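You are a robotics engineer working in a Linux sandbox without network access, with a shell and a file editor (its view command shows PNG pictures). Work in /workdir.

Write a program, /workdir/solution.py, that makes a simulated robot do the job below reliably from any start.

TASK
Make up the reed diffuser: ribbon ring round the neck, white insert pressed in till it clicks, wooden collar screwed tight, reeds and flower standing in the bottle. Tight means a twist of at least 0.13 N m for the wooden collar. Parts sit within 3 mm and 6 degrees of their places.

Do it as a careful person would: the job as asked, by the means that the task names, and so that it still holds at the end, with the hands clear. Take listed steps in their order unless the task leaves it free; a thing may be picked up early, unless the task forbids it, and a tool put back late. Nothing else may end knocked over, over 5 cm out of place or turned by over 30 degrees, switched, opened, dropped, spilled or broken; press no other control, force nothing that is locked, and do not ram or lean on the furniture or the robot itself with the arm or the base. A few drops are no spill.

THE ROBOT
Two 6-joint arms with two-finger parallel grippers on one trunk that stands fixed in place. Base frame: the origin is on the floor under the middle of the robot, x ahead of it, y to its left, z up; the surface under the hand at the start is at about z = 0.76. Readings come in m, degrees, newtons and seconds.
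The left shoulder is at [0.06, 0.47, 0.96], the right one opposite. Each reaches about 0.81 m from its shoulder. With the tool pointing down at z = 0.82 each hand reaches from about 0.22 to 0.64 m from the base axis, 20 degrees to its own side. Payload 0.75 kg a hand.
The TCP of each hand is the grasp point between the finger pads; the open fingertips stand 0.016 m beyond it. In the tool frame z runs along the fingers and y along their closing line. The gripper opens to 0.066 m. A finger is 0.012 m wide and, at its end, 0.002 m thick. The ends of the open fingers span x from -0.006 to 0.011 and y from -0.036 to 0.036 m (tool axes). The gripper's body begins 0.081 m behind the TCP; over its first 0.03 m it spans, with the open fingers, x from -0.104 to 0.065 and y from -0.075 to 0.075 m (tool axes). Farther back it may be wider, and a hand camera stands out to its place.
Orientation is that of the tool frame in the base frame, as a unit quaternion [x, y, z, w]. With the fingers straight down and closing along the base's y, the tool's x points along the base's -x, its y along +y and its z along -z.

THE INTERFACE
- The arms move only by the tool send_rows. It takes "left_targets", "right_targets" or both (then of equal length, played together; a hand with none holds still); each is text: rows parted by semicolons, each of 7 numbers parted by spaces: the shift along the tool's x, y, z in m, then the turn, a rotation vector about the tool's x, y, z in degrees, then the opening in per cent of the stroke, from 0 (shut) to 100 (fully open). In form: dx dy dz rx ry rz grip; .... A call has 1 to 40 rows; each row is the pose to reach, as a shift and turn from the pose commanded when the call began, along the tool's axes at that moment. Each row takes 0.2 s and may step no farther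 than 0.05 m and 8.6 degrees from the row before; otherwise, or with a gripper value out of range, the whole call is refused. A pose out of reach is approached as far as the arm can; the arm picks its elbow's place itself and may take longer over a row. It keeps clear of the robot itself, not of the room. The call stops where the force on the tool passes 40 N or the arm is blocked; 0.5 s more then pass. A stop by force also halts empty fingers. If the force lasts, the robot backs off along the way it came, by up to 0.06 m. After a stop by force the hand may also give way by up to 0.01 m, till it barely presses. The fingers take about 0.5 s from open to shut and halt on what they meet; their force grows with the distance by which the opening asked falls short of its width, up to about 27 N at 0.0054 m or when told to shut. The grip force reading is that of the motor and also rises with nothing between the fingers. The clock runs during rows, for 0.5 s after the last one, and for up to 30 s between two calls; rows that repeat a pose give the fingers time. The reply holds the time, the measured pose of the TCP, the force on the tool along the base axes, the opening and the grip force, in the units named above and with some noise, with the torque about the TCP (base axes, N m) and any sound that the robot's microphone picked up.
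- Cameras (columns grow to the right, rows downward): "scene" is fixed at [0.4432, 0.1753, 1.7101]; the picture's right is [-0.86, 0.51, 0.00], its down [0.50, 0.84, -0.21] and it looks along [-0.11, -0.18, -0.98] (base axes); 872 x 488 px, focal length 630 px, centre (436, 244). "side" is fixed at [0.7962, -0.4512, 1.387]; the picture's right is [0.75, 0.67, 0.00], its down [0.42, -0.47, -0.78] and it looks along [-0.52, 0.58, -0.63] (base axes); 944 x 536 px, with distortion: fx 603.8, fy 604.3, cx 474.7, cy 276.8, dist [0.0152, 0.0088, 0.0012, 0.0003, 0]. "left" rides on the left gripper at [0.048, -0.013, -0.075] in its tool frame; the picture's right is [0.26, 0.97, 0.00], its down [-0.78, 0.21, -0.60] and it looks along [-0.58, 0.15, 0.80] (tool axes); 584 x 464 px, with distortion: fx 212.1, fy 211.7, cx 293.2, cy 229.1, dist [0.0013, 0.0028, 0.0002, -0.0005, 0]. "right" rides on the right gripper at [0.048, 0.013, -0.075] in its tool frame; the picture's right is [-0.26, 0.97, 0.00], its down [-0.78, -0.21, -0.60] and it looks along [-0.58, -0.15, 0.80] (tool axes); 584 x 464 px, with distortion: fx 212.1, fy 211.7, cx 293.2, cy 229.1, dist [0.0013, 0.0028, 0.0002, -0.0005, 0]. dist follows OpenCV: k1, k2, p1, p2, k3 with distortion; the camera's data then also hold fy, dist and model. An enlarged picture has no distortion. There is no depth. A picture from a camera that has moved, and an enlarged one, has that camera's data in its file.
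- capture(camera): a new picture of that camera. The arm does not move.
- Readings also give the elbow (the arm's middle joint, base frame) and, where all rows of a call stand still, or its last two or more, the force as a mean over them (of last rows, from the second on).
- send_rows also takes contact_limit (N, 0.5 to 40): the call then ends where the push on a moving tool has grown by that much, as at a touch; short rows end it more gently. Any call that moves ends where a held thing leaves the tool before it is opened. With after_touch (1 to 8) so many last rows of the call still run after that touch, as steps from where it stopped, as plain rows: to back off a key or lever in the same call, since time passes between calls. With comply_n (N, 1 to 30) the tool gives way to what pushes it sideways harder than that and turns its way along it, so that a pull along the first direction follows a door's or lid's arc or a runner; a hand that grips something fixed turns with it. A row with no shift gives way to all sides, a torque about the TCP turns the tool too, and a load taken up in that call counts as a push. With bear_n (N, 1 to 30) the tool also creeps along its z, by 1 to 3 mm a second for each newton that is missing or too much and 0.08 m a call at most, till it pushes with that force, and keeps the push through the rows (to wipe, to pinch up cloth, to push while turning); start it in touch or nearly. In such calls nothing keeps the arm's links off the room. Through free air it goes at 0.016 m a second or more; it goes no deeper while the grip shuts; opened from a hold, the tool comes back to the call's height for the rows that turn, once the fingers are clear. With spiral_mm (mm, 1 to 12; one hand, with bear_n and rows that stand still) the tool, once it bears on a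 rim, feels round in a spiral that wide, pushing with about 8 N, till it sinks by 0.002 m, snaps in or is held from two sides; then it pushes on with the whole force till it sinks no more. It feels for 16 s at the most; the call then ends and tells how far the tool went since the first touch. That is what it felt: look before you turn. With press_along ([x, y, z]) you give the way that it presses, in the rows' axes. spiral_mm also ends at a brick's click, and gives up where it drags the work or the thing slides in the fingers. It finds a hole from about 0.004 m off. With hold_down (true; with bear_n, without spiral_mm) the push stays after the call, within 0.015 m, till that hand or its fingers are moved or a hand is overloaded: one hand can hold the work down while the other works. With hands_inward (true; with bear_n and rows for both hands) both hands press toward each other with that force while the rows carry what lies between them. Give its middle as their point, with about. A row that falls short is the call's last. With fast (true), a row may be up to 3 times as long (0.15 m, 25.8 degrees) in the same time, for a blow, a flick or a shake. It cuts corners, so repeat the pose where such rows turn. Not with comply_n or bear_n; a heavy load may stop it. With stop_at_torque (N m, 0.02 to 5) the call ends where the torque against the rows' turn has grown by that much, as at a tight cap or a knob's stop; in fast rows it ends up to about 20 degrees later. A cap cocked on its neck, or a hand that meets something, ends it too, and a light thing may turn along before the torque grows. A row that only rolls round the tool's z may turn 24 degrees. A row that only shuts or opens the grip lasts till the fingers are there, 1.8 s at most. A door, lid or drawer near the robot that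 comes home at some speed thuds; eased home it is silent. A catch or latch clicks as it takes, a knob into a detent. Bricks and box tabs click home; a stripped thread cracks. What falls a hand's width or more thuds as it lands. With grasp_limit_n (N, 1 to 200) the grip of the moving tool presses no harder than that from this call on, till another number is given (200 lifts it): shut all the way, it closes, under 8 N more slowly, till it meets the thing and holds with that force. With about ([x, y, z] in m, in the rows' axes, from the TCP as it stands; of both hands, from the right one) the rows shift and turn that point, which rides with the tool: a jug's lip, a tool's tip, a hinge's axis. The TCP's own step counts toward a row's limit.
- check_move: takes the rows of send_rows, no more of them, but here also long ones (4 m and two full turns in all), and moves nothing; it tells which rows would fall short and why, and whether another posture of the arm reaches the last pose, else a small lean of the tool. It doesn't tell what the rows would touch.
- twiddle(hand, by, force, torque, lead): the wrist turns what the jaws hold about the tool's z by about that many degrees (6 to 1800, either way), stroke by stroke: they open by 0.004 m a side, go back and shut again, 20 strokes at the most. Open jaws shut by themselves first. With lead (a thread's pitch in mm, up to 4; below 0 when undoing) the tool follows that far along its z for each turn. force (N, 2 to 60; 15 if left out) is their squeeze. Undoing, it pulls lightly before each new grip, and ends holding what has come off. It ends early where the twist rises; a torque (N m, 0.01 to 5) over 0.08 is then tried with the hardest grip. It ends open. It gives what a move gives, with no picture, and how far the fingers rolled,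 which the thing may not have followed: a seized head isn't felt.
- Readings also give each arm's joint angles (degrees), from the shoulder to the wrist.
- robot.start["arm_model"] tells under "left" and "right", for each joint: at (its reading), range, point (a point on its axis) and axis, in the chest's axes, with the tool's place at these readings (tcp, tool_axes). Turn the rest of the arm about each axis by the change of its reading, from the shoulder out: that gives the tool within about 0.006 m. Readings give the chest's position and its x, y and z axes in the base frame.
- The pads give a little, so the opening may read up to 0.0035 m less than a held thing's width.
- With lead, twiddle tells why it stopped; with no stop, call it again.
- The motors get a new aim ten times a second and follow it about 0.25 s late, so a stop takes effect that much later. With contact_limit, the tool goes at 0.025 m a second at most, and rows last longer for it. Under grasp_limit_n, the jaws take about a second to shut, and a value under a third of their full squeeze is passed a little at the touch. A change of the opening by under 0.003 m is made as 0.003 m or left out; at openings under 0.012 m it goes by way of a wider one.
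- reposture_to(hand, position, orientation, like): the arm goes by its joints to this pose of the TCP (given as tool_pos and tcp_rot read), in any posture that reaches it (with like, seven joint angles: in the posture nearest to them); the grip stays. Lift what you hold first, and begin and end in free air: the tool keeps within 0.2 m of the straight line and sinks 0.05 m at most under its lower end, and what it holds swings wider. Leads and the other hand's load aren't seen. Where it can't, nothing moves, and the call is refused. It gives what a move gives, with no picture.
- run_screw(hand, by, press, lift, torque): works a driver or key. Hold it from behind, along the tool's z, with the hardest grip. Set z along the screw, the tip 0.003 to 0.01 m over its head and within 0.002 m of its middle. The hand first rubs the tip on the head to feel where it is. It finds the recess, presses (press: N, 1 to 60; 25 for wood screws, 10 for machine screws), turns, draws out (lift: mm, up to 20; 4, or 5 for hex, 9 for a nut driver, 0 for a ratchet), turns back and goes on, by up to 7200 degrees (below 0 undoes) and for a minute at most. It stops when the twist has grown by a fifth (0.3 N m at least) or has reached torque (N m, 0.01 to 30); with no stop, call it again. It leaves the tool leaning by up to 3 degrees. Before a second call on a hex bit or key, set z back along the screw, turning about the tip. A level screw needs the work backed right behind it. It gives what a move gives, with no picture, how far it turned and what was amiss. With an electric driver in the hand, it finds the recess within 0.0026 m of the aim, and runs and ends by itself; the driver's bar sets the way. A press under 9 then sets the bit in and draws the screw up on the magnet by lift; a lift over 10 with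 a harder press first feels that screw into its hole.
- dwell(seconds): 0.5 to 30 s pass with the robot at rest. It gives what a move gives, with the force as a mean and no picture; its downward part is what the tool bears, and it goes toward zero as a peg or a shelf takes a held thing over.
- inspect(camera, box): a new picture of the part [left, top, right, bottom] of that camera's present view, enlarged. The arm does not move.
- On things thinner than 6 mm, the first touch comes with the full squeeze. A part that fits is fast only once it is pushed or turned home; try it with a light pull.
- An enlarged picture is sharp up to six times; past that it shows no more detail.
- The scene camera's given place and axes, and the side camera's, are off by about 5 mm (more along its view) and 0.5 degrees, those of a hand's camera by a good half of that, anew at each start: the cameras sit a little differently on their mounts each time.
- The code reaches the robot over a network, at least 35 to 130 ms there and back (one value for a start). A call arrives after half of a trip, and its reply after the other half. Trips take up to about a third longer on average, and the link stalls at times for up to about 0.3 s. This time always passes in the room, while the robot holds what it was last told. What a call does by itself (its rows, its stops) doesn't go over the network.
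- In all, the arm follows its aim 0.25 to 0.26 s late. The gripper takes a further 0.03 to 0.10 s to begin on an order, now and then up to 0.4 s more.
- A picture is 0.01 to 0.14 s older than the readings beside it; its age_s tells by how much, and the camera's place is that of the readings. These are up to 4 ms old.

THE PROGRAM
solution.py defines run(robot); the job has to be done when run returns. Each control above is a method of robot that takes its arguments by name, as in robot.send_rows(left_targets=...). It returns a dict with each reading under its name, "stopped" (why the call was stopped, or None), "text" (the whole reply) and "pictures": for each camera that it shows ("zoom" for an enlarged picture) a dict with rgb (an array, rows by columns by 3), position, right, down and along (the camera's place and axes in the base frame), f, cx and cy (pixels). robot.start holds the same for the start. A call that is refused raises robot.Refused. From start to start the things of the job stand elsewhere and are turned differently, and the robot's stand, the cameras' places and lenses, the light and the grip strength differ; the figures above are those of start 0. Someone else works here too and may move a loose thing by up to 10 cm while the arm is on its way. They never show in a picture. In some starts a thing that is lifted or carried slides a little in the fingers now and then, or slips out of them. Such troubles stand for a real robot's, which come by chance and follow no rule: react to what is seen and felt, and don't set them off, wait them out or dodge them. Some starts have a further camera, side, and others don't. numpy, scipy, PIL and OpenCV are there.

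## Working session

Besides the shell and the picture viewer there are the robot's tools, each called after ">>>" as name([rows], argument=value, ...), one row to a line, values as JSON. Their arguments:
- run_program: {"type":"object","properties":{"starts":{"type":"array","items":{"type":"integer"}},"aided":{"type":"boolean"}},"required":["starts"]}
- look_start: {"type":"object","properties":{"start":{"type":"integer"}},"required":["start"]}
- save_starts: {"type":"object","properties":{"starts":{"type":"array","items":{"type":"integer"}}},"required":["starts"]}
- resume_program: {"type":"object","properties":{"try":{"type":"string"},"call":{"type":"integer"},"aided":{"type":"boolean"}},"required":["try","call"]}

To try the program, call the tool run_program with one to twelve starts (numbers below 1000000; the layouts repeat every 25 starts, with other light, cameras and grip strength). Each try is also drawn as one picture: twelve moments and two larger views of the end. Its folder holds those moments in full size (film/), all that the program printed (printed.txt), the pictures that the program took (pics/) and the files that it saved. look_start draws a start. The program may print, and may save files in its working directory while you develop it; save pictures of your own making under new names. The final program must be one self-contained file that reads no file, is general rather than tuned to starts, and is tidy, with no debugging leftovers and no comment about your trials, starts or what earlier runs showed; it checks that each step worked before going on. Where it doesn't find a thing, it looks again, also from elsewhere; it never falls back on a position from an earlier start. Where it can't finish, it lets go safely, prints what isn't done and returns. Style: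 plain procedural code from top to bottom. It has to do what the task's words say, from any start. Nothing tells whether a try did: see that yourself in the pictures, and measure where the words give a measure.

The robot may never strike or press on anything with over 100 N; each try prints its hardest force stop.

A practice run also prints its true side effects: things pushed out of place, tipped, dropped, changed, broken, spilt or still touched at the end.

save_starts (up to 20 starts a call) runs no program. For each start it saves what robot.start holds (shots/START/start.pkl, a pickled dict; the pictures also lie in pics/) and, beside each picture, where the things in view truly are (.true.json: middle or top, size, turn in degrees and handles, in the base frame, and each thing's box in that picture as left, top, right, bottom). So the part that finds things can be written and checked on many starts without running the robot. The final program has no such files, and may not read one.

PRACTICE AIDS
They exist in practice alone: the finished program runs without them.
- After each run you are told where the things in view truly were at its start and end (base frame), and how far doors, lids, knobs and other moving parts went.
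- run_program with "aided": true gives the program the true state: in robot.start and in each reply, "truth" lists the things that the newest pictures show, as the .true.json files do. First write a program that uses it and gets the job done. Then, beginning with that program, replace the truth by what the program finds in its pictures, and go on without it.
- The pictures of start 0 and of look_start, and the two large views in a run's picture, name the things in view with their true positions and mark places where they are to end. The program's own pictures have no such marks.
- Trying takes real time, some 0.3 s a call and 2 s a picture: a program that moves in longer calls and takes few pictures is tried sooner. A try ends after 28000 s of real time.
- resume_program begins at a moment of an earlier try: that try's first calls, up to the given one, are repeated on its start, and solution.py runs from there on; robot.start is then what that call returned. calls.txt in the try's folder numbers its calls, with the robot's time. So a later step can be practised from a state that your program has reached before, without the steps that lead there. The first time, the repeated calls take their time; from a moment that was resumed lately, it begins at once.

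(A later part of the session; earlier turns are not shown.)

```bash
cd /workdir; cat src/p3_arm.py src/p4_plan.py
```

```text
# ---------------------------------------------------------------- the arms

UPPER_ARM, FOREARM, HAND = np.array([0.0595, 0, 0.3]), 0.3, 0.1997
STROKE, FINGERTIP = 0.066, 0.016
# The joint ranges in use keep the elbow and the wrist away from their straight positions.
LOWEST, HIGHEST = np.array([-170, -80, 22, -170, 20, -170]), np.array([170, 68, 150, 170, 118, 170])
RAISE = np.array([0, -1.0, 0, 0, 0, 0])
# An arm's errors, by their usual size: joint offsets, lean and shift of its foot, shift and turn of its camera.
ARM_ERRORS = np.array([2.0, 1.2, 1.2, 3.0, 2.0, 2.5] + [0.008] * 2 + [0.003] * 3 + [0.0025] * 3 + [0.005] * 3)
NO_ERRORS = 0 * ARM_ERRORS


def make_arm(start, side):
    sign = 1 if side == "right" else -1
    arm = Record(side=side, mirror=np.array([sign, 1, 1, sign, 1, sign]), errors=NO_ERRORS.copy(),
                 shoulder=np.array([0.06, -0.47 * sign, 0.96]), grip=100.0, load=None, adrift=True)
    take_readings(arm, start)
    eye, axes = camera_frame(start["pictures"][side])
    arm.mount = (eye - arm.read_place) @ arm.read_axes, arm.read_axes.T @ axes
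    arm.aim = arm.joints
    return arm


def camera_frame(picture):
    axes = np.stack([picture["right"], picture["down"], picture["along"]], axis=1)
    return np.asarray(picture["position"]), Rotation.from_matrix(axes).as_matrix()


def take_readings(arm, reply):
    arm.joints = np.delete(reply[arm.side + "_joint angles"], 2)
    arm.read_place = np.array(reply[arm.side + "_tool_pos"])
    arm.read_axes = Rotation.from_quat(reply[arm.side + "_tcp_rot"]).as_matrix()
    arm.opening = reply[arm.side + "_opening"]
    arm.force = np.array(reply[arm.side + "_wrist_force"])


def links(arm, joints, errors=None):
    """Elbow, wrist, TCP and tool axes for joint readings, with the arm's known errors."""
    errors = arm.errors if errors is None else errors
    q = np.moveaxis((joints + errors[:6]) * arm.mirror, -1, 0)
    foot = spin([errors[6], errors[7], 0]) @ turn(2, q[0])
    fore = foot @ turn(1, q[1] + q[2])
    axes = fore @ turn(2, q[3]) @ turn(1, q[4]) @ turn(2, q[5])
    elbow = arm.shoulder + errors[8:11] + foot @ turn(1, q[1]) @ UPPER_ARM
    wrist = elbow + FOREARM * fore[..., 2]
    return elbow, wrist, wrist + HAND * axes[..., 2], axes


def joints_for(arm, place, axes):
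    """Joint readings that put the tool truly at these poses; nan where they are out of reach."""
    lean = spin([arm.errors[6], arm.errors[7], 0])
    wrist = (place - HAND * axes[..., 2] - arm.shoulder - arm.errors[8:11]) @ lean
    upper, crook = norm(UPPER_ARM), np.degrees(np.arctan2(UPPER_ARM[0], UPPER_ARM[2]))
    cosine = (norm(wrist) ** 2 - upper ** 2 - FOREARM ** 2) / (2 * upper * FOREARM)
    bend = np.arccos(np.where(np.abs(cosine) < 1, cosine, np.nan))
    rise = np.arctan2(norm(wrist[..., :2]), wrist[..., 2]) - np.arctan2(FOREARM * np.sin(bend), upper + FOREARM * cosine)
    q0, q1, q2 = heading(wrist), np.degrees(rise) - crook, np.degrees(bend) + crook
    m = np.swapaxes(lean @ turn(2, q0) @ turn(1, q1 + q2), -1, -2) @ axes
    hand = np.degrees([np.arctan2(m[..., 1, 2], m[..., 0, 2]), np.arccos(np.clip(m[..., 2, 2], -1, 1)),
                       np.arctan2(m[..., 2, 1], -m[..., 2, 0])])
    return np.stack([q0, q1, q2, *hand], axis=-1) * arm.mirror - arm.errors[:6]


def range_left(joints):
    """Degrees to the nearest end of a joint's range; below 0 where a posture can't be taken."""
    return np.nan_to_num(np.minimum(joints - LOWEST, HIGHEST - joints).min(axis=-1), nan=-99)


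def tool_axes(bearing, lean, roll=0.0):
    """Tool axes with the fingers down, then leaning toward a bearing; at roll 0 the camera trails."""
    return turn(2, bearing) @ turn(1, 180 - np.asarray(lean, float)) @ turn(2, roll)


def true_frame(arm, joints, place, axes, errors):
    """Where a frame that rides on the tool truly is, when it reads as place and axes."""
    read_place, read_axes = links(arm, joints, NO_ERRORS)[2:]
    true_place, true_axes = links(arm, joints, errors)[2:]
    change = true_axes @ np.swapaxes(read_axes, -1, -2)
    return true_place + (change @ (place - read_place)[..., None])[..., 0], change @ axes


def tool_pose(arm):
    return true_frame(arm, arm.joints, arm.read_place, arm.read_axes, arm.errors)


def camera_on_tool(arm, place, axes, errors):
    return place + axes @ (arm.mount[0] + errors[11:14]), axes @ spin(errors[14:17]) @ arm.mount[1]


def exact_joints(arm):
    """The joint readings, refined by the finer reading of the tool's pose."""
    joints = joints_for(arm, *tool_pose(arm))
    return joints if np.all(np.abs(joints - arm.joints) < 1) else arm.joints


def carried(arm, pose=None):
    """The thing in a hand, in the base frame."""
    place, axes = pose or tool_pose(arm)
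    return Record(name=arm.load.name, place=place + axes @ arm.load.place, axes=axes @ arm.load.axes)


def hold(arm, thing):
    place, axes = tool_pose(arm)
    arm.load = Record(name=thing.name, place=(thing.place - place) @ axes, axes=axes.T @ thing.axes)


# ---------------------------------------------------------------- moving

def note_reply(cell, arm, reply, moved_aim=False):
    """Take a reply's readings. Stops and self-guided calls leave the commanded pose unknown."""
    for each in cell.arms:
        take_readings(each, reply)
    if reply["stopped"] or moved_aim:
        arm.aim, arm.adrift = arm.joints, True
    dbg_reply(cell, arm, reply)  #DBG
    return reply


def send(cell, arm, path, **options):
    """Play a list of joint postures, one for each row."""
    for first in range(0, len(path), 40):
        part = np.array(path[first:first + 40], float)
        origin, frame = links(arm, arm.aim, NO_ERRORS)[2:]
        places, axes = links(arm, part, NO_ERRORS)[2:]
        rows = np.c_[(places - origin) @ frame, Rotation.from_matrix(frame.T @ axes).as_rotvec(degrees=True),
                     np.full(len(part), arm.grip)]
        text = ";".join(" ".join(f"{value:.6f}" for value in row) for row in rows)
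        reply = cell.robot.send_rows(**{arm.side + "_targets": text}, **options)
        arm.aim = part[-1]
        if note_reply(cell, arm, reply, "bear_n" in options)["stopped"]:
            break
    return reply


def paced(arm, corners, pace=1.0):
    """Rows along a joint path that ease in and out at each corner."""
    rows = []
    for a, b in zip(corners, corners[1:]):
        fine = line(a, b, 60)
        places, axes = links(arm, fine, NO_ERRORS)[2:]
        turns = np.degrees(Rotation.from_matrix(np.swapaxes(axes[:-1], 1, 2) @ axes[1:]).magnitude())
        effort = np.max([norm(np.diff(places, axis=0)) / 0.042, turns / 8, np.abs(np.diff(fine, axis=0)).max(1) / 10], 0)
        effort = np.r_[0, np.cumsum(effort + 1e-9)] / pace
        speeds = np.array([0.4])
        while speeds.sum() < effort[-1]:
            count = np.arange(1, len(speeds) + 2)
            speeds = np.minimum(1, 0.4 * np.minimum(count, count[::-1]))
        shares = np.interp(np.cumsum(speeds) / speeds.sum() * effort[-1], effort, np.linspace(0, 1, 60))
        rows += [a + share * (b - a) for share in shares]
    return rows


def follow(cell, arm, path, **options):
    reply = send(cell, arm, path, **options)
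    if reply["stopped"]:
        raise RuntimeError(f"the {arm.side} hand was {reply['stopped']}")


def shift_joints(cell, arm, change, pace=0.6):
    follow(cell, arm, paced(arm, [arm.aim, arm.aim + change], pace))


def straight(arm, shift, step):
    """The rows that shift the commanded pose along a straight line, as far as it is in reach."""
    place, axes = links(arm, arm.aim)[2:]
    path = joints_for(arm, line(place, place + shift, int(norm(shift) / step) + 2)[1:], axes)
    return path[np.cumprod(range_left(path) > -4, dtype=bool)]


def slide(cell, arm, shift, step=0.012):
    path = straight(arm, shift, step)
    if len(path):
        follow(cell, arm, path)


def anchor(cell, arm):
    """Give the arm an absolute command in free air, so that its commanded pose is known again."""
    place, axes = links(arm, arm.aim, NO_ERRORS)[2:]
    try:
        reply = cell.robot.reposture_to(hand=arm.side, position=place.tolist(), like=np.insert(arm.aim, 2, 0).tolist(),
                                        orientation=Rotation.from_matrix(axes).as_quat().tolist())
    except cell.robot.Refused:
        return
    arm.adrift = False
    note_reply(cell, arm, reply)


def set_grip(cell, arm, width, force=200):
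    arm.grip = float(np.clip(100 * width / STROKE, 0, 100))
    send(cell, arm, [arm.aim], grasp_limit_n=force)


def landing(arm, joints, point, height):
    """The posture in which the shoulder alone has brought a point of the tool to a height."""
    for _ in range(4):
        places, axes = links(arm, np.array([joints, joints + RAISE]))[2:]
        here, above = (places + axes @ point)[:, 2]
        joints = joints + RAISE * (height - here) / (above - here)
    return joints


def point_at(arm, joints, point):
    place, axes = links(arm, joints)[2:]
    return place + axes @ point


def point_now(arm, point):
    return point_at(arm, exact_joints(arm), point)


def stroke(cell, arm, change, moving):
    """Correct some joints by backing them off and bringing them in from the same side as always.

    Friction makes small moves erratic, but a stroke of a few degrees always ends equally short.
    """
    back = np.array([2.0, 2.5, 3.5, 2.0, 2.0, 2.0]) * moving
    heights = links(arm, arm.aim + np.eye(6))[2][:, 2] - links(arm, arm.aim)[2][2]
    back *= np.where(heights > 0.0005, 1, -1)
    goal = arm.aim + change
    out = paced(arm, [arm.aim, goal + back], 2.0 if np.abs(change).max() < 1 and moving[1] == 0 else 1.0)
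    follow(cell, arm, out + out[-1:] + ([goal + back / 2] if moving[:3].any() else []) + [goal])


def line_up(cell, arm, point, place, axes, tolerance, skew=1.5):
    """Set the joints so that lowering the shoulder alone brings the tool to axes and its point to place."""
    goal = joints_for(arm, place - axes @ point, axes)
    if range_left(goal) < -6:
        raise RuntimeError(f"the {arm.side} hand can't reach far enough")
    for attempt in range(30):
        joints = landing(arm, exact_joints(arm), point, place[2])
        miss = place - point_at(arm, joints, point)
        twist = np.degrees(Rotation.from_matrix(axes @ links(arm, joints)[3].T).as_rotvec())
        askew = norm(twist * [1, 1, 0.3]) > skew * (1 + attempt / 10)
        dbg("   line_up", np.round(miss * 1000, 1), np.round(twist, 1))  #DBG
        if norm(miss) < tolerance * (1 + attempt / 30) and not askew:
            return attempt
        if askew or norm(miss) > 0.004:
            moving = np.array([1, 0, 1, 1, 1, 1])
            stroke(cell, arm, (goal - joints) * moving, moving)
        else:
            used = np.eye(6)[[1, 3, 4]]
            slopes = point_at(arm, joints + used, point) - point_at(arm, joints, point)
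            change = np.linalg.solve(slopes @ slopes.T + 1e-7 * np.eye(3), slopes @ miss) @ used
            moving = np.array([0, 0, 0, 1, 1, 0])
            stroke(cell, arm, change * moving * (0.4 + 0.6 * ramp(norm(miss), 0.001, 0.003)), moving)
    raise RuntimeError(f"the {arm.side} hand doesn't settle")


def lower(cell, arm, point, height, slack=0.0015, most=0.012):
    """Lower a point of the tool to a height with the shoulder alone, which keeps it on a true arc.

    Gives up, and returns False, once the command lies by most beyond where the tool has got to.
    """
    lag = point_now(arm, point)[2] - point_at(arm, arm.aim, point)[2]
    for _ in range(25):
        joints = exact_joints(arm)
        here = point_at(arm, joints, point)[2]
        if here < height + slack:
            return True
        if here - point_at(arm, arm.aim, point)[2] > max(lag, 0.003) + most:
            break
        drop = max(here - height - 0.006, min(0.7 * (here - height), 0.004), 0.0015)
        shift_joints(cell, arm, landing(arm, joints, point, here - drop) - joints, 0.4)
    return False


def sink(cell, arm, point, height):
    """Lower a point of the tool by its last millimetres, in steps small enough for the shoulder to follow smoothly.

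    Returns False, and eases off, where something keeps it from getting there.
    """
    first = trail = point_now(arm, point)[2] - point_at(arm, arm.aim, point)[2]
    while point_now(arm, point)[2] > height + 0.0004 and trail < first + 0.0045:
        step = np.clip(0.4 * (point_now(arm, point)[2] - height), 0.0005, 0.0009)
        follow(cell, arm, [landing(arm, arm.aim, point, point_at(arm, arm.aim, point)[2] - step)] * 2)
        trail = point_now(arm, point)[2] - point_at(arm, arm.aim, point)[2]
        dbg("   creep", np.round((point_now(arm, point)[2] - height) * 1000, 1))  #DBG
    arrived = point_now(arm, point)[2] < height + 0.0004
    follow(cell, arm, [arm.aim + RAISE * (0.2 if arrived else 0.9)])
    return arrived


def swivel(cell, arm, point, shift):
    """Shift a point of the tool with the waist alone, which leaves its height as it is."""
    slope = point_at(arm, arm.joints + np.eye(6)[0], point) - point_at(arm, arm.joints, point)
    follow(cell, arm, list(line(arm.aim, arm.aim + np.eye(6)[0] * (shift @ slope) / (slope @ slope), 9)[1:]))


def wrist_turn(cell, arm, point, rotation, shift, pause=0):
    """Turn the tool about one of its points and shift that sideways, with the waist and the wrist. Its height follows."""
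    joints, used = exact_joints(arm), 0.1 * np.eye(6)[[0, 3, 4, 5]]
    moves = (point_at(arm, joints + used, point) - point_at(arm, joints, point))[:, :2]
    turns = Rotation.from_matrix(links(arm, joints + used)[3] @ links(arm, joints)[3].T).as_rotvec()
    weights = np.array([1, 1, 0.03, 0.03, 0.01])
    change = np.linalg.lstsq((np.c_[moves, turns] * weights).T, np.r_[shift[:2], rotation] * weights, rcond=None)[0] @ used
    follow(cell, arm, list(line(arm.aim, arm.aim + change, 6)[1:]) + [arm.aim + change] * pause)


# ---------------------------------------------------------------- keeping clear

# Everything is modelled as beads: rows of x, y, z and radius.
BENCH_FRONT, BENCH_TOP = 0.185, 0.84


def beads(points, radius):
    points = np.atleast_2d(points)
    return np.c_[points, np.broadcast_to(radius, len(points))]


def box_beads(low, high, radius):
    inset = 0.75 * radius
    spans = [np.linspace(a + inset, b - inset, int((b - a - 2 * inset) / (1.4 * radius)) + 2) for a, b in zip(low, high)]
    return beads(np.stack(np.meshgrid(*spans), axis=-1).reshape(-1, 3), radius)


def placed(shape, place, axes):
    return np.c_[place + shape[:, :3] @ axes.T, shape[:, 3]]


GRIPPER_BODY = np.vstack([
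    box_beads([-0.033, -0.075, -0.122], [0.029, 0.075, -0.083], 0.016),
    beads([[x, y, z] for x, z in ((-0.100, -0.115), (-0.076, -0.127), (-0.050, -0.124)) for y in (-0.009, 0.009)], 0.017),
    beads([[0.053, y, -0.084] for y in (-0.013, 0.013)], 0.013),
    beads(line(-0.145 * Z, -0.205 * Z, 3), 0.042)])
# A finger's sections along the tool's z: z, least and most x, thickness.
FINGER = [(0.0135, -0.006, 0.006, 0.004), (0.008, -0.007, 0.008, 0.006), (0.001, -0.009, 0.011, 0.009),
          (-0.009, -0.013, 0.015, 0.014), (-0.022, -0.018, 0.020, 0.020), (-0.040, -0.025, 0.027, 0.028),
          (-0.064, -0.028, 0.030, 0.032)]
SHAPES = {
    "ring": np.vstack([beads(circle(0.017, 0.0045, 14), 0.005), beads(BOW[1::4], 0.006)]),
    "insert": np.vstack([beads(circle(0.008, 0.008, 8), 0.006), beads(circle(0.006, 0.005, 6), 0.006)]),
    "collar": np.vstack([beads(circle(0.013, z, 10), 0.008) for z in (0.006, 0.018)]),
    "bottle": np.vstack([beads(line(0.018 * Z, 0.076 * Z, 6), 0.0255), beads(line(0.095 * Z, 0.110 * Z, 3), 0.015)]),
    "block": box_beads(-BLOCK / 2 * [1, 1, 0], BLOCK * [0.5, 0.5, 1], 0.015),
    "reed": beads(line(0 * Z, REED * Z, 22), 0.003),
    "flower": np.vstack([beads(line(0 * Z, STEM * Z, 22), 0.003), beads((STEM + HEAD / 2) * Z, 0.022)]),
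    "bag": beads(line(0.07 * Z, 0.27 * Z, 6), 0.075),
}


def finger_beads(opening):
    return np.array([(x, side * (opening + thick) / 2, z, thick / 2) for z, least, most, thick in FINGER for side in (-1, 1)
                     for x in np.linspace(least + thick / 2, most - thick / 2, 3)])


def hand_beads(opening, load=None):
    shape = [finger_beads(opening), GRIPPER_BODY]
    if load is not None:
        shape.append(placed(SHAPES[load.name], load.place, load.axes))
    return np.vstack(shape)


def arm_beads(arm, joints, hand):
    """Bead centres of the whole arm for a batch of postures, and their radii."""
    elbow, wrist, place, axes = links(arm, joints)
    shares = np.linspace(0, 1, 7)[:, None]
    centres = np.concatenate([place[:, None] + hand[:, :3] @ np.swapaxes(axes, 1, 2),
                              wrist[:, None] + shares * (elbow - wrist)[:, None],
                              elbow[:, None] + shares[1:4] * (arm.shoulder - elbow)[:, None]], axis=1)
    return centres, np.r_[hand[:, 3], np.full(10, 0.045)]


def arm_now(arm, joints=None):
    joints = arm.joints if joints is None else joints
    centres, radii = arm_beads(arm, joints[None], hand_beads(arm.opening, arm.load))
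    return np.c_[centres[0], radii]


def other_arm(cell, arm):
    return cell.arms[arm is cell.arms[0]]


def thing_beads(things):
    return np.vstack([placed(SHAPES[thing.name], thing.place, thing.axes) for thing in things] + [beads(-Z, 0)])


def obstacles(cell, arm, but=(), other=True):
    """The beads of all things that an arm has to keep clear of, with the other arm's if asked."""
    shapes = [thing_beads([thing for key, thing in cell.things.items() if key not in but])]
    return np.vstack(shapes + ([arm_now(other_arm(cell, arm))] if other else []))


def clearance(arm, joints, hand, avoid, spare=0.0, table=True):
    """The least gap between the arm and the room for each posture; the fingers may be spare nearer the table."""
    gaps = np.full(len(joints), -1.0)
    usable = np.flatnonzero(range_left(joints) > -8)
    for first in range(0, len(usable), 60):
        batch = usable[first:first + 60]
        centres, radii = arm_beads(arm, joints[batch], hand)
        flat, others = (centres.reshape(-1, 3) - arm.shoulder).astype(np.float32), (avoid[:, :3] - arm.shoulder).astype(np.float32)
        squares = np.sum(flat ** 2, axis=1)[:, None] + np.sum(others ** 2, axis=1) - 2 * flat @ others.T
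        things = (np.sqrt(np.abs(squares)) - avoid[:, 3].astype(np.float32)).min(axis=1).reshape(len(batch), -1)
        top = centres[..., 2] - TABLE + spare * np.r_[hand[:, 2] > -0.03, np.zeros(10)] + (not table)
        bench = np.maximum(centres[..., 0] - BENCH_FRONT, centres[..., 2] - BENCH_TOP)
        gaps[batch] = (np.minimum(np.minimum(things, top), bench) - radii).min(axis=1)
    return gaps


def path_is_clear(arm, corners, hand, avoid, margin, end_gaps):
    """Whether a joint path keeps the margin, or nearly the gaps that its ends have."""
    path = np.vstack([line(a, b, int(np.abs(b - a).max() / 2) + 2) for a, b in zip(corners, corners[1:])])
    along = np.r_[0, np.cumsum(norm(np.diff(links(arm, path)[2], axis=0)))]
    needed = np.minimum(margin, np.minimum(end_gaps[0] + 0.15 * along, end_gaps[1] + 0.15 * (along[-1] - along))) - 0.003
    return all(np.all(clearance(arm, path[k::4], hand, avoid) >= needed[k::4]) for k in (2, 0, 1, 3))


def travel(cell, arm, goal, margin=0.03, pace=1.0, but=()):
    """Move to a posture along a clear path: straight in the joints if it can be, else by raised corners."""
    hand, avoid = hand_beads(arm.opening, arm.load), obstacles(cell, arm, but)
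    end_gaps = clearance(arm, np.array([arm.aim, goal]), hand, avoid)
    if arm.adrift and end_gaps[0] > 0.025:
        anchor(cell, arm)
    ends = np.array([arm.aim, goal])
    for attempt in range(150):
        corners = ends
        if attempt:
            size = min(6 + 1.5 * attempt, 60)
            change = size * (RAISE * cell.random.uniform(0, 1, (2, 1)) + cell.random.normal(0, min(0.03 * attempt, 0.4), (2, 6)))
            corners = np.insert(ends, 1, np.clip(ends + change, LOWEST, HIGHEST), axis=0)
        if path_is_clear(arm, corners, hand, avoid, margin * (1 - attempt / 400), end_gaps):
            for index in (2, 1)[:len(corners) - 2]:
                shorter = np.delete(corners, index, axis=0)
                if path_is_clear(arm, shorter, hand, avoid, margin, end_gaps):
                    corners = shorter
            dbg("   travel", arm.side, attempt, len(corners), np.round(goal), np.round(end_gaps, 3))  #DBG
            return follow(cell, arm, paced(arm, corners, pace))
    raise RuntimeError(f"the {arm.side} arm finds no clear path")


def rest_posture(arm):
    return joints_for(arm, np.array([0.33, 1.06 * arm.shoulder[1], 1.12]), tool_axes(0, 20))


def park(cell, arm):
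    if np.abs(arm.aim - rest_posture(arm)).max() > 8:
        travel(cell, arm, rest_posture(arm))
```

```bash
cd /workdir; cat src/p5_map.py src/p6_parts.py
```

```text
# ---------------------------------------------------------------- looking, and calibrating by what is seen

SCENE_ERRORS = np.array([0.005, 0.005, 0.008, 0.008, 0.008, 0.008])
GOOD_MATCH = {"ring": 0.6, "insert": 0.75, "collar": 0.7, "bottle": 0.5, "block": 0.45}
LANDMARKS = ("ring", "insert", "collar", "bottle")


def scene_pose(cell, errors):
    eye, axes = camera_frame(cell.cameras["scene"])
    return eye + errors[:3], spin(errors[3:]) @ axes


def lens(cell, arm, pose=None):
    """The geometry of a hand's camera, or with no arm the scene camera's, without a picture."""
    picture = cell.cameras[arm.side if arm else "scene"]
    eye, axes = camera_on_tool(arm, *(pose or tool_pose(arm)), arm.errors) if arm else scene_pose(cell, cell.scene_errors)
    return Record(eye=eye, axes=axes, focal=np.full(2, picture["f"]), centre=np.array([picture["cx"], picture["cy"]]),
                  size=np.array(picture["rgb"].shape[1::-1]))


def look(cell, arm=None, points=None, spare=0.0):
    """A view from a hand's camera or the scene camera, enlarged to show some points if they are given."""
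    camera, wide = arm.side if arm else "scene", lens(cell, arm)
    box = None
    if points is not None:
        points = np.atleast_2d(points)
        pixels = np.clip(project(wide, points), 0, wide.size)
        half = np.ptp(pixels, axis=0) / 2 + spare * wide.focal / norm(points - wide.eye).min()
        half = wide.size * np.clip(np.max(half / wide.size), 1 / 12, 0.5)
        middle = np.clip((pixels.min(axis=0) + pixels.max(axis=0)) / 2, half, wide.size - half)
        box = [int(round(value)) for value in np.r_[middle - half, middle + half]] if half[0] < 0.45 * wide.size[0] else None
    if box:
        picture = cell.robot.inspect(camera=camera, box=box)["pictures"]["zoom"]
    else:
        picture = cell.robot.capture(camera=camera)["pictures"][camera]
    if arm:
        eye, axes = camera_frame(picture)
        arm.read_axes = axes @ arm.mount[1].T
        arm.read_place = eye - arm.read_axes @ arm.mount[0]
        wide = lens(cell, arm)
    view = make_view(picture, wide.eye, wide.axes)
    view.arm = arm
    view.screens = np.vstack([placed(finger_beads(each.opening), *tool_pose(each)) if each is arm else arm_now(each)
                              for each in cell.arms])
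    dbg_look(cell, view)  #DBG
    return view


def behind(eye, points, screens):
    """Whether beads lie between the eye and each point."""
    sight, centres = points - eye, screens[:, :3] - eye
    along = unit(sight) @ centres.T
    hit = (norm(centres) ** 2 - along ** 2 < screens[:, 3] ** 2) & (along > 0) & (along < norm(sight)[:, None] + 0.002)
    return hit.any(axis=1)


def refit(cell, view, thing, screens=(), **options):
    """Fit a thing in a view, leaving out what the arms and the given things hide."""
    screens = np.vstack([view.screens, thing_beads(screens)])
    found = fit(view, thing, hidden=lambda points: behind(view.eye, points, screens), **options)
    found.good = found.match >= GOOD_MATCH[thing.name] and found.count >= 25
    dbg_fit(cell, view, found)  #DBG
    return found


def others_than(cell, name):
    held = [carried(arm) for arm in cell.arms if arm.load is not None]
    return [thing for thing in list(cell.things.values()) + held if thing.name not in (name, "bag", "reed", "flower")]


def face_bow(view, ring):
    """Turn a fitted ring so that its bow lies on its -y side."""
    yaws = np.arange(0, 360, 5)
    bows = BOW @ np.swapaxes(turn(2, yaws), 1, 2)
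    shown = ~crosses((view.eye - ring.place) @ ring.axes, bows.reshape(-1, 3), [(0.021, 0, 0.009)], np.inf)
    rgb = sample(view.image, project(view, ring.place + bows @ ring.axes.T))
    pink = ramp(rgb @ PINK / np.maximum(rgb[..., 1], 0.1), 0.15, 0.5) - 0.3
    ring.axes = ring.axes @ turn(2, yaws[np.argmax(np.sum(pink * shown.reshape(pink.shape), axis=1))])
    return ring


def locate(cell, view, name, near, radius, lean=1.0):
    """A thing's pose on the table within radius of a place, or None."""
    size = radius + (0.09 if name == "block" else 0.045)
    screens = others_than(cell, name) if lean < 2 else ()
    for guess in spot(view, name, table_grid(near[:2] - size, near[:2] + size)):
        if np.abs(guess.place - near)[:2].max() < radius:
            found = refit(cell, view, guess, screens, reach=0.006, lean=lean)
            if found.count:
                found = refit(cell, view, Record(name=name, place=found.place, axes=turn(2, heading(found.axes[:, 0]))),
                              screens, reach=0.0025, lean=lean)
            if found.good and abs(found.place[2] - TABLE) < 0.02 + 0.1 * norm(found.place - view.eye):
                return face_bow(view, found) if name == "ring" else found
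    return None


def on_table(view, found):
    """A fitted thing, set upright and slid along its line of sight to stand on the table."""
    middle = 0.5 * (BLOCK[2] if found.name == "block" else STACK[found.name][-1][2])
    sight = found.place + middle * found.axes[:, 2] - view.eye
    place = view.eye + sight * (TABLE + middle - view.eye[2]) / sight[2] - middle * Z
    return Record(name=found.name, place=place, axes=turn(2, heading(found.axes[:, 0])))


def add_sighting(cell, view, found, thing):
    """Keep where a camera saw the middle of a thing, for the calibration."""
    middle = 0.5 * STACK[thing.name][-1][2]
    local = (found.place + middle * found.axes[:, 2] - view.eye) @ view.axes
    pixel = norm(local) / view.focal[0]
    deep = norm(local) * (0.004 + 0.6 * pixel / (2 * STACK[thing.name][0][0]))
    spread = np.eye(3) * (0.0005 ** 2 + (0.4 * pixel) ** 2) + np.outer(unit(local), unit(local)) * deep ** 2
    arm = view.arm
    cell.sightings.append(Record(arm=arm, thing=thing, middle=middle, local=local,
                                 weight=np.linalg.cholesky(np.linalg.inv(spread * (4 if thing.name == "bottle" else 1))).T,
                                 reading=(arm.joints, arm.read_place, arm.read_axes) if arm else None))


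def calibrate(cell):
    """Find the errors of the arms and cameras, and the places of things, that agree best with all sightings."""
    things = list({id(seen.thing): seen.thing for seen in cell.sightings}.values())
    spreads = np.r_[ARM_ERRORS, ARM_ERRORS, SCENE_ERRORS]
    groups = []
    for index, arm in enumerate(cell.arms + [None]):
        own = [seen for seen in cell.sightings if seen.arm is arm]
        if own:
            groups.append(Record(
                arm=arm, errors=slice(index * len(ARM_ERRORS), (index + 1) * len(ARM_ERRORS)),
                which=[[id(thing) for thing in things].index(id(seen.thing)) for seen in own],
                height=np.array([seen.thing.place[2] + seen.middle for seen in own]),
                local=np.array([seen.local for seen in own]), weight=np.array([seen.weight for seen in own]),
                reading=[np.array(part) for part in zip(*[seen.reading for seen in own])] if arm else None))

    def misfit(values):
        errors, places = values[:len(spreads)] * spreads, values[len(spreads):].reshape(-1, 2) * 0.01
        parts = [values[:len(spreads)]]
        for group in groups:
            own = errors[group.errors]
            eye, axes = camera_on_tool(group.arm, *true_frame(group.arm, *group.reading, own), own) if group.arm \
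                else scene_pose(cell, own)
            local = ((np.c_[places[group.which], group.height] - eye)[:, None] @ axes)[:, 0]
            off = (group.weight @ (local - group.local)[..., None])[..., 0]
            size = np.maximum(norm(off), 1e-6)[:, None]
            parts.append((off / size * np.sqrt(np.log1p((size / softness) ** 2)) * softness).ravel())
        return np.concatenate(parts)

    values = np.r_[np.r_[cell.arms[0].errors, cell.arms[1].errors, cell.scene_errors] / spreads,
                   np.ravel([thing.place[:2] for thing in things]) / 0.01]
    for softness in (12, 2.5):
        values = least_squares(misfit, values, max_nfev=12).x
    errors = values[:len(spreads)] * spreads
    cell.arms[0].errors, cell.arms[1].errors, cell.scene_errors = np.split(errors, [len(ARM_ERRORS), 2 * len(ARM_ERRORS)])
    for thing, place in zip(things, values[len(spreads):].reshape(-1, 2) * 0.01):
        thing.place = np.r_[place, thing.place[2]]
    dbg_calibration(cell, misfit(values)[len(spreads):].reshape(-1, 3))  #DBG


def set_thing(cell, thing):
    """Put a thing on the map. A block comes with a reed in every hole that may still hold one."""
    cell.things[thing.name] = thing
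    if thing.name == "block":
        for index in cell.full_holes:
            cell.things[index] = Record(name="reed", place=thing.place + thing.axes @ REED_HOLES[index] + 0.004 * Z, axes=np.eye(3))


def note_bag(cell, view):
    """The gift bag is the one tall thing near the work; its teal bow gives it away."""
    pixels = project(view, cell.bag_grid)
    rgb = sample(view.image, pixels)
    cell.bag_votes += [(rgb[..., 2] > 1.5 * rgb[..., 0] + 0.08) & (rgb[..., 1] > 1.3 * rgb[..., 0]), in_view(view, pixels)]
    score = cv2.blur(cell.bag_votes[0] / (cell.bag_votes[1] + 0.5), (7, 7))
    if score.max() > 0.2:
        place = cell.bag_grid.reshape(-1, 3)[np.argmax(score)]
        cell.things["bag"] = Record(name="bag", place=np.array([place[0] + 0.03, place[1], TABLE]), axes=np.eye(3))


def survey(cell, names):
    """Look for things from the scene camera and map them; gives the names of those that it doesn't find."""
    view, missing = look(cell), []
    for name in names:
        known = cell.things.pop(name, None)
        found = None
        for guess in spot(view, name, table_grid()):
            close = look(cell, None, guess.place + [0 * Z, 0.1 * Z * (name == "bottle")], 0.09 if name == "block" else 0.05)
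            found = locate(cell, close, name, guess.place, 0.012, lean=2.0)
            if found:
                break
        if found:
            thing = on_table(close, found)
            if known and name in LANDMARKS and norm(thing.place - known.place) < 0.004:
                thing = known
            elif name in LANDMARKS:
                add_sighting(cell, close, found, thing)
            set_thing(cell, thing)
        else:
            missing.append(name)
    return missing


def viewpoints(cell, arm, targets, count):
    """Postures high over the table, as unlike each other as can be, from which a hand's camera sees the targets."""
    random, tries = cell.random, 1500
    place = np.c_[random.uniform(0.2, 0.48, tries), targets[:, 1].mean() + random.uniform(-0.3, 0.3, tries),
                  random.uniform(1.0, 1.14, tries)]
    over = random.random(tries) < 0.4
    axes = tool_axes(heading(place - arm.shoulder) + random.uniform(-45, 45, tries),
                     np.where(over, random.uniform(25, 85, tries), random.uniform(0, 40, tries)),
                     180 * over + random.uniform(-80, 80, tries))
    joints = joints_for(arm, place, axes)
    joints = joints[(range_left(joints) > 4) & (np.abs(joints[:, 3]) < 90)][:400]
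    hand = hand_beads(arm.opening, arm.load)
    centres, _ = arm_beads(arm, joints, hand)
    joints = joints[(clearance(arm, joints, hand, obstacles(cell, arm)) > 0.055) & (centres[..., 0].max(axis=1) < 0.56)]
    seen = []
    for pose in zip(*links(arm, joints)[2:]):
        view = lens(cell, arm, pose)
        free = ~behind(view.eye, targets, placed(finger_beads(arm.opening) + [0, 0, 0, 0.008], *pose))
        seen.append(np.sum(free & in_view(view, project(view, targets), 50) & (ray(view, project(view, targets))[:, 2] < -0.55)))
    joints = joints[np.array(seen) >= min(np.percentile(seen, 70), 3)]
    scale = np.array([2, 2, 2, 1, 1.5, 0.6])
    chosen = [joints[np.argmin(norm((joints - arm.joints) * scale))]]
    while len(chosen) < count:
        chosen.append(joints[np.argmax(norm((joints[:, None] - np.array(chosen)) * scale).min(axis=1))])
    return sorted(chosen, key=lambda posture: posture[5])


def calibrate_arm(cell, arm):
    """Look at the mapped parts from several postures and learn where this arm and its camera truly are."""
    names = [name for name in LANDMARKS if name in cell.things]
    for joints in viewpoints(cell, arm, np.array([cell.things[name].place for name in names]), 7):
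        travel(cell, arm, joints, margin=0.05)
        view = look(cell, arm)
        note_bag(cell, view)
        for name in names:
            thing = cell.things[name]
            if in_view(view, project(view, thing.place), 15):
                found = locate(cell, view, name, thing.place, 0.06, lean=3.0)
                if found:
                    add_sighting(cell, view, found, thing)
        calibrate(cell)
    park(cell, arm)


def make_cell(robot):
    grid = table_grid((0.45, -0.45), (0.85, 0.45))[::6, ::6] + 0.99 * Z
    return Record(robot=robot, cameras=robot.start["pictures"], arms=[make_arm(robot.start, side) for side in ("left", "right")],
                  random=np.random.default_rng(0), things={}, sightings=[], scene_errors=np.zeros(6),
                  full_holes=list(range(len(REED_HOLES))), bag_grid=grid, bag_votes=np.zeros((2,) + grid.shape[:2]))


def get_ready(cell):
    """Clear the scene camera's view, map the table and calibrate both arms."""
    for arm in cell.arms:
        slide(cell, arm, max(1.12 - arm.read_place[2], 0) * Z, 0.03)
        travel(cell, arm, rest_posture(arm))
    note_bag(cell, look(cell))
    survey(cell, LANDMARKS + ("block",))
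    for arm in cell.arms:
        calibrate_arm(cell, arm)


# ---------------------------------------------------------------- taking and setting down the round parts

# How each part is held: its width, the grip force, the height on it where the pads' middle line
# crosses its axis, and the height of the fingers' lowest corner.
GRASP = {"ring": Record(width=0.040, force=12, height=0.007, floor=0.002),
         "insert": Record(width=0.026, force=200, height=0.012, floor=0.005),
         "collar": Record(width=0.039, force=200, height=0.016, floor=0.006),
         "bottle": Record(width=0.026, force=200, height=0.111, floor=0.103)}
BEARINGS = np.arange(0, 360, 15.0)
ON_BOTTLE = ("bottle", "ring", "insert", "collar")


def grip_point(name, lean):
    """The point of the tool that goes to a part's axis."""
    grasp, lean = GRASP[name], np.radians(lean)
    return (FINGERTIP - (grasp.height - grasp.floor - 0.006 * np.sin(lean)) / np.cos(lean)) * Z


def raised(arm, joints, height):
    """The posture in which the shoulder alone has lifted the TCP by a height."""
    return landing(arm, joints, 0 * Z, links(arm, joints)[2][2] + height)


def merits(cell, arm, point, place, axes, hand, but=(), spare=0.03):
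    """For each way to turn the tool: the posture that has its point at place, and from 0 to 1 how well it suits."""
    joints = joints_for(arm, place - axes @ point, axes)
    merit = np.minimum(range_left(joints) / 6, range_left(joints + 10 * RAISE) / 2)
    avoid = obstacles(cell, arm, but, other=False)
    for rise in (0, 3, 6, 9):
        able = merit > 0
        gap = clearance(arm, joints[able] + rise * RAISE, hand, avoid, spare)
        merit[able] = np.minimum(merit[able], (gap - 0.002) / 0.016)
    return joints, np.minimum(merit, 1)


def awkwardness(joints):
    return 0.0015 * np.abs(joints[..., 3]) + 0.0005 * np.abs(joints[..., 5])


def best_pose(cell, arm, point, place, axes, hand, but=(), allowed=True):
    joints, merit = merits(cell, arm, point, place, axes, hand, but)
    score = np.where((merit > 0) & allowed, 1 + merit - awkwardness(joints), -9)
    best = np.argmax(score)
    return Record(arm=arm, point=point, axes=axes[best], joints=joints[best], score=score[best])


def plan_carry(cell, name, goal, but=()):
    """The best hand and lean to take a part and to hold it over a goal; None if no hand can do both."""
    thing, grasp, plans = cell.things[name], GRASP[name], []
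    hand = hand_beads(min(grasp.width + 0.022, STROKE))
    for lean in (0, 10, 20, 30, 40, 50):
        axes, point = tool_axes(BEARINGS, lean), grip_point(name, lean)
        beside_bow = np.abs(axes[:, :, 1] @ thing.axes[:, 1]) < 0.55 if name == "ring" else True
        for arm in cell.arms:
            plan = best_pose(cell, arm, point, thing.place + grasp.height * Z, axes, hand, (name,), beside_bow)
            if plan.score > 0:
                plan.score = min(plan.score, best_pose(cell, arm, point, goal + grasp.height * Z, axes, hand, (name,) + but).score)
                plan.score -= 0.008 * lean
                plans.append(plan)
    plans = [plan for plan in plans if plan.score > 0]
    return max(plans, key=lambda plan: plan.score, default=None)


def go_over(cell, arm, joints, height):
    """Bring a hand to stand some height over a posture, with the other arm out of the way."""
    park(cell, other_arm(cell, arm))
    travel(cell, arm, raised(arm, joints, height))


def look_at_part(cell, arm, name):
    """Measure a part on the table with a hand's camera; gives how far it is from where it was thought to be."""
    thing = cell.things[name]
    top = STACK[name][-1][2] * Z
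    for spare, radius in ((0.04, 0.012), (0.5, 0.12)):
        view = look(cell, arm, thing.place + [0 * top, top], spare)
        found = locate(cell, view, name, thing.place, radius)
        if found:
            set_thing(cell, on_table(view, found))
            return norm(cell.things[name].place - thing.place)
    raise RuntimeError(f"the {name} isn't where it was")


def holding(arm):
    width = GRASP[arm.load.name].width
    return width - 0.006 < arm.opening < width + 0.004


def take(cell, name, plan):
    """Grasp a part that stands on the table, and lift it."""
    arm, grasp = plan.arm, GRASP[name]
    set_grip(cell, arm, grasp.width + 0.022)
    go_over(cell, arm, plan.joints, 0.06)
    if look_at_part(cell, arm, name) > 0.01:
        raise RuntimeError(f"the {name} has been moved")
    for height in (0.03, 0):
        place = cell.things[name].place + grasp.height * Z
        line_up(cell, arm, plan.point, place, plan.axes, 0.0012)
        if not lower(cell, arm, plan.point, place[2] + height, 0.004 if height else 0.0012):
            raise RuntimeError(f"the hand doesn't get down to the {name}")
        if not height:
            break
        if look_at_part(cell, arm, name) > 0.005:
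            raise RuntimeError(f"the {name} has been moved")
    dbg("   at grasp", (point_now(arm, plan.point) - place) * 1000, place)  #DBG
    set_grip(cell, arm, 0, grasp.force)
    hold(arm, cell.things.pop(name))
    arm.load.place[1] -= (arm.load.place + grasp.height * arm.load.axes[:, 2])[1]
    dbg("   opening", arm.opening)  #DBG
    if not holding(arm):
        raise RuntimeError(f"the hand missed the {name}")
    lift(cell, arm, 0.05)


def lift(cell, arm, height):
    joints = exact_joints(arm)
    shift_joints(cell, arm, raised(arm, joints, height + 0.015) - joints, 0.6)


def measure_load(cell, arm):
    """See how a hand holds its part, which may have slid or swung between the fingers."""
    thing, grasp = carried(arm), GRASP[arm.load.name]
    pinch, closing = thing.place + grasp.height * thing.axes[:, 2], tool_pose(arm)[1][:, 1]
    view = look(cell, arm, pinch, 0.012 + 0.5 * grasp.width)
    edges_of, best = shaded_outline if thing.name == "insert" else outline, None
    for degrees in (0, 12, -12, 24, -24, 36, -36):
        swung = spin(np.radians(degrees) * closing)
        found = Record(name=thing.name, place=pinch + swung @ (thing.place - pinch), axes=swung @ thing.axes)
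        for reach, lean in ((0.004, 8.0), (0.001, 4.0)):
            found = refit(cell, view, found, reach=reach, slack=(0.004,) * 3, lean=lean, edges_of=edges_of)
        if best is None or found.match > best.match + 0.03:
            best = found
        if best.match > 0.8:
            break
    dbg("   load", round(best.match, 2), np.round((best.place - thing.place) * 1000, 1), np.round(best.axes[:2, 2] * 57.3, 1))  #DBG
    dbg_compare(best)  #DBG
    if not holding(arm) or not best.good:
        raise RuntimeError(f"the {thing.name} has slipped in the fingers")
    hold(arm, best)


def measure_bottle(cell, arm):
    """Measure the bottle closely, from a hand that is over it."""
    bottle = cell.things["bottle"]
    view = look(cell, arm, bottle.place + [0.06 * Z, (MOUTH + 0.01) * Z], 0.03)
    screens = others_than(cell, "bottle")
    found = refit(cell, view, bottle, screens, reach=0.002, slack=(0.002, 0.002, 0.001), lean=0.3, edges_of=rim_outline)
    if found.count:
        found = refit(cell, view, found, screens, reach=0.0007, slack=(0.002,) * 3, lean=0.3, edges_of=rim_outline)
    dbg("   bottle", round(found.match, 2))  #DBG
    dbg_compare(found)  #DBG
    if not found.good:
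        raise RuntimeError("the bottle isn't where it was")
    return found.place + MOUTH * found.axes[:, 2]


def upright(arm, bearings=BEARINGS):
    """The ways to turn a tool so that its load stands upright."""
    return turn(2, bearings) @ turn(1, 180) @ swing(arm.load.axes[:, 2], -Z)


def over_neck(cell, arm, tolerance):
    """Bring the part in a hand just over the bottle's mouth, lined up with it. Gives the mouth's place."""
    name = arm.load.name
    mouth = cell.things["bottle"].place + MOUTH * Z
    plan = best_pose(cell, arm, arm.load.place, mouth, upright(arm), hand_beads(STROKE), ("bottle", "ring", "insert"))
    if plan.score < 0:
        raise RuntimeError(f"the hand can't hold the {name} over the bottle")
    go_over(cell, arm, plan.joints, 0.055)
    look_at_part(cell, arm, "bottle")
    for height in (0.025, 0.008, None):
        mouth = measure_bottle(cell, arm)
        measure_load(cell, arm)
        axes = swing(plan.axes @ arm.load.axes[:, 2], Z) @ plan.axes
        line_up(cell, arm, arm.load.place, mouth, axes, 0.001 if height else tolerance)
        if height:
            lower(cell, arm, arm.load.place, mouth[2] + height, 0.003)
    return mouth


def release(cell, arm, width):
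    set_grip(cell, arm, width)
    cell.things[arm.load.name], arm.load = carried(arm), None
```

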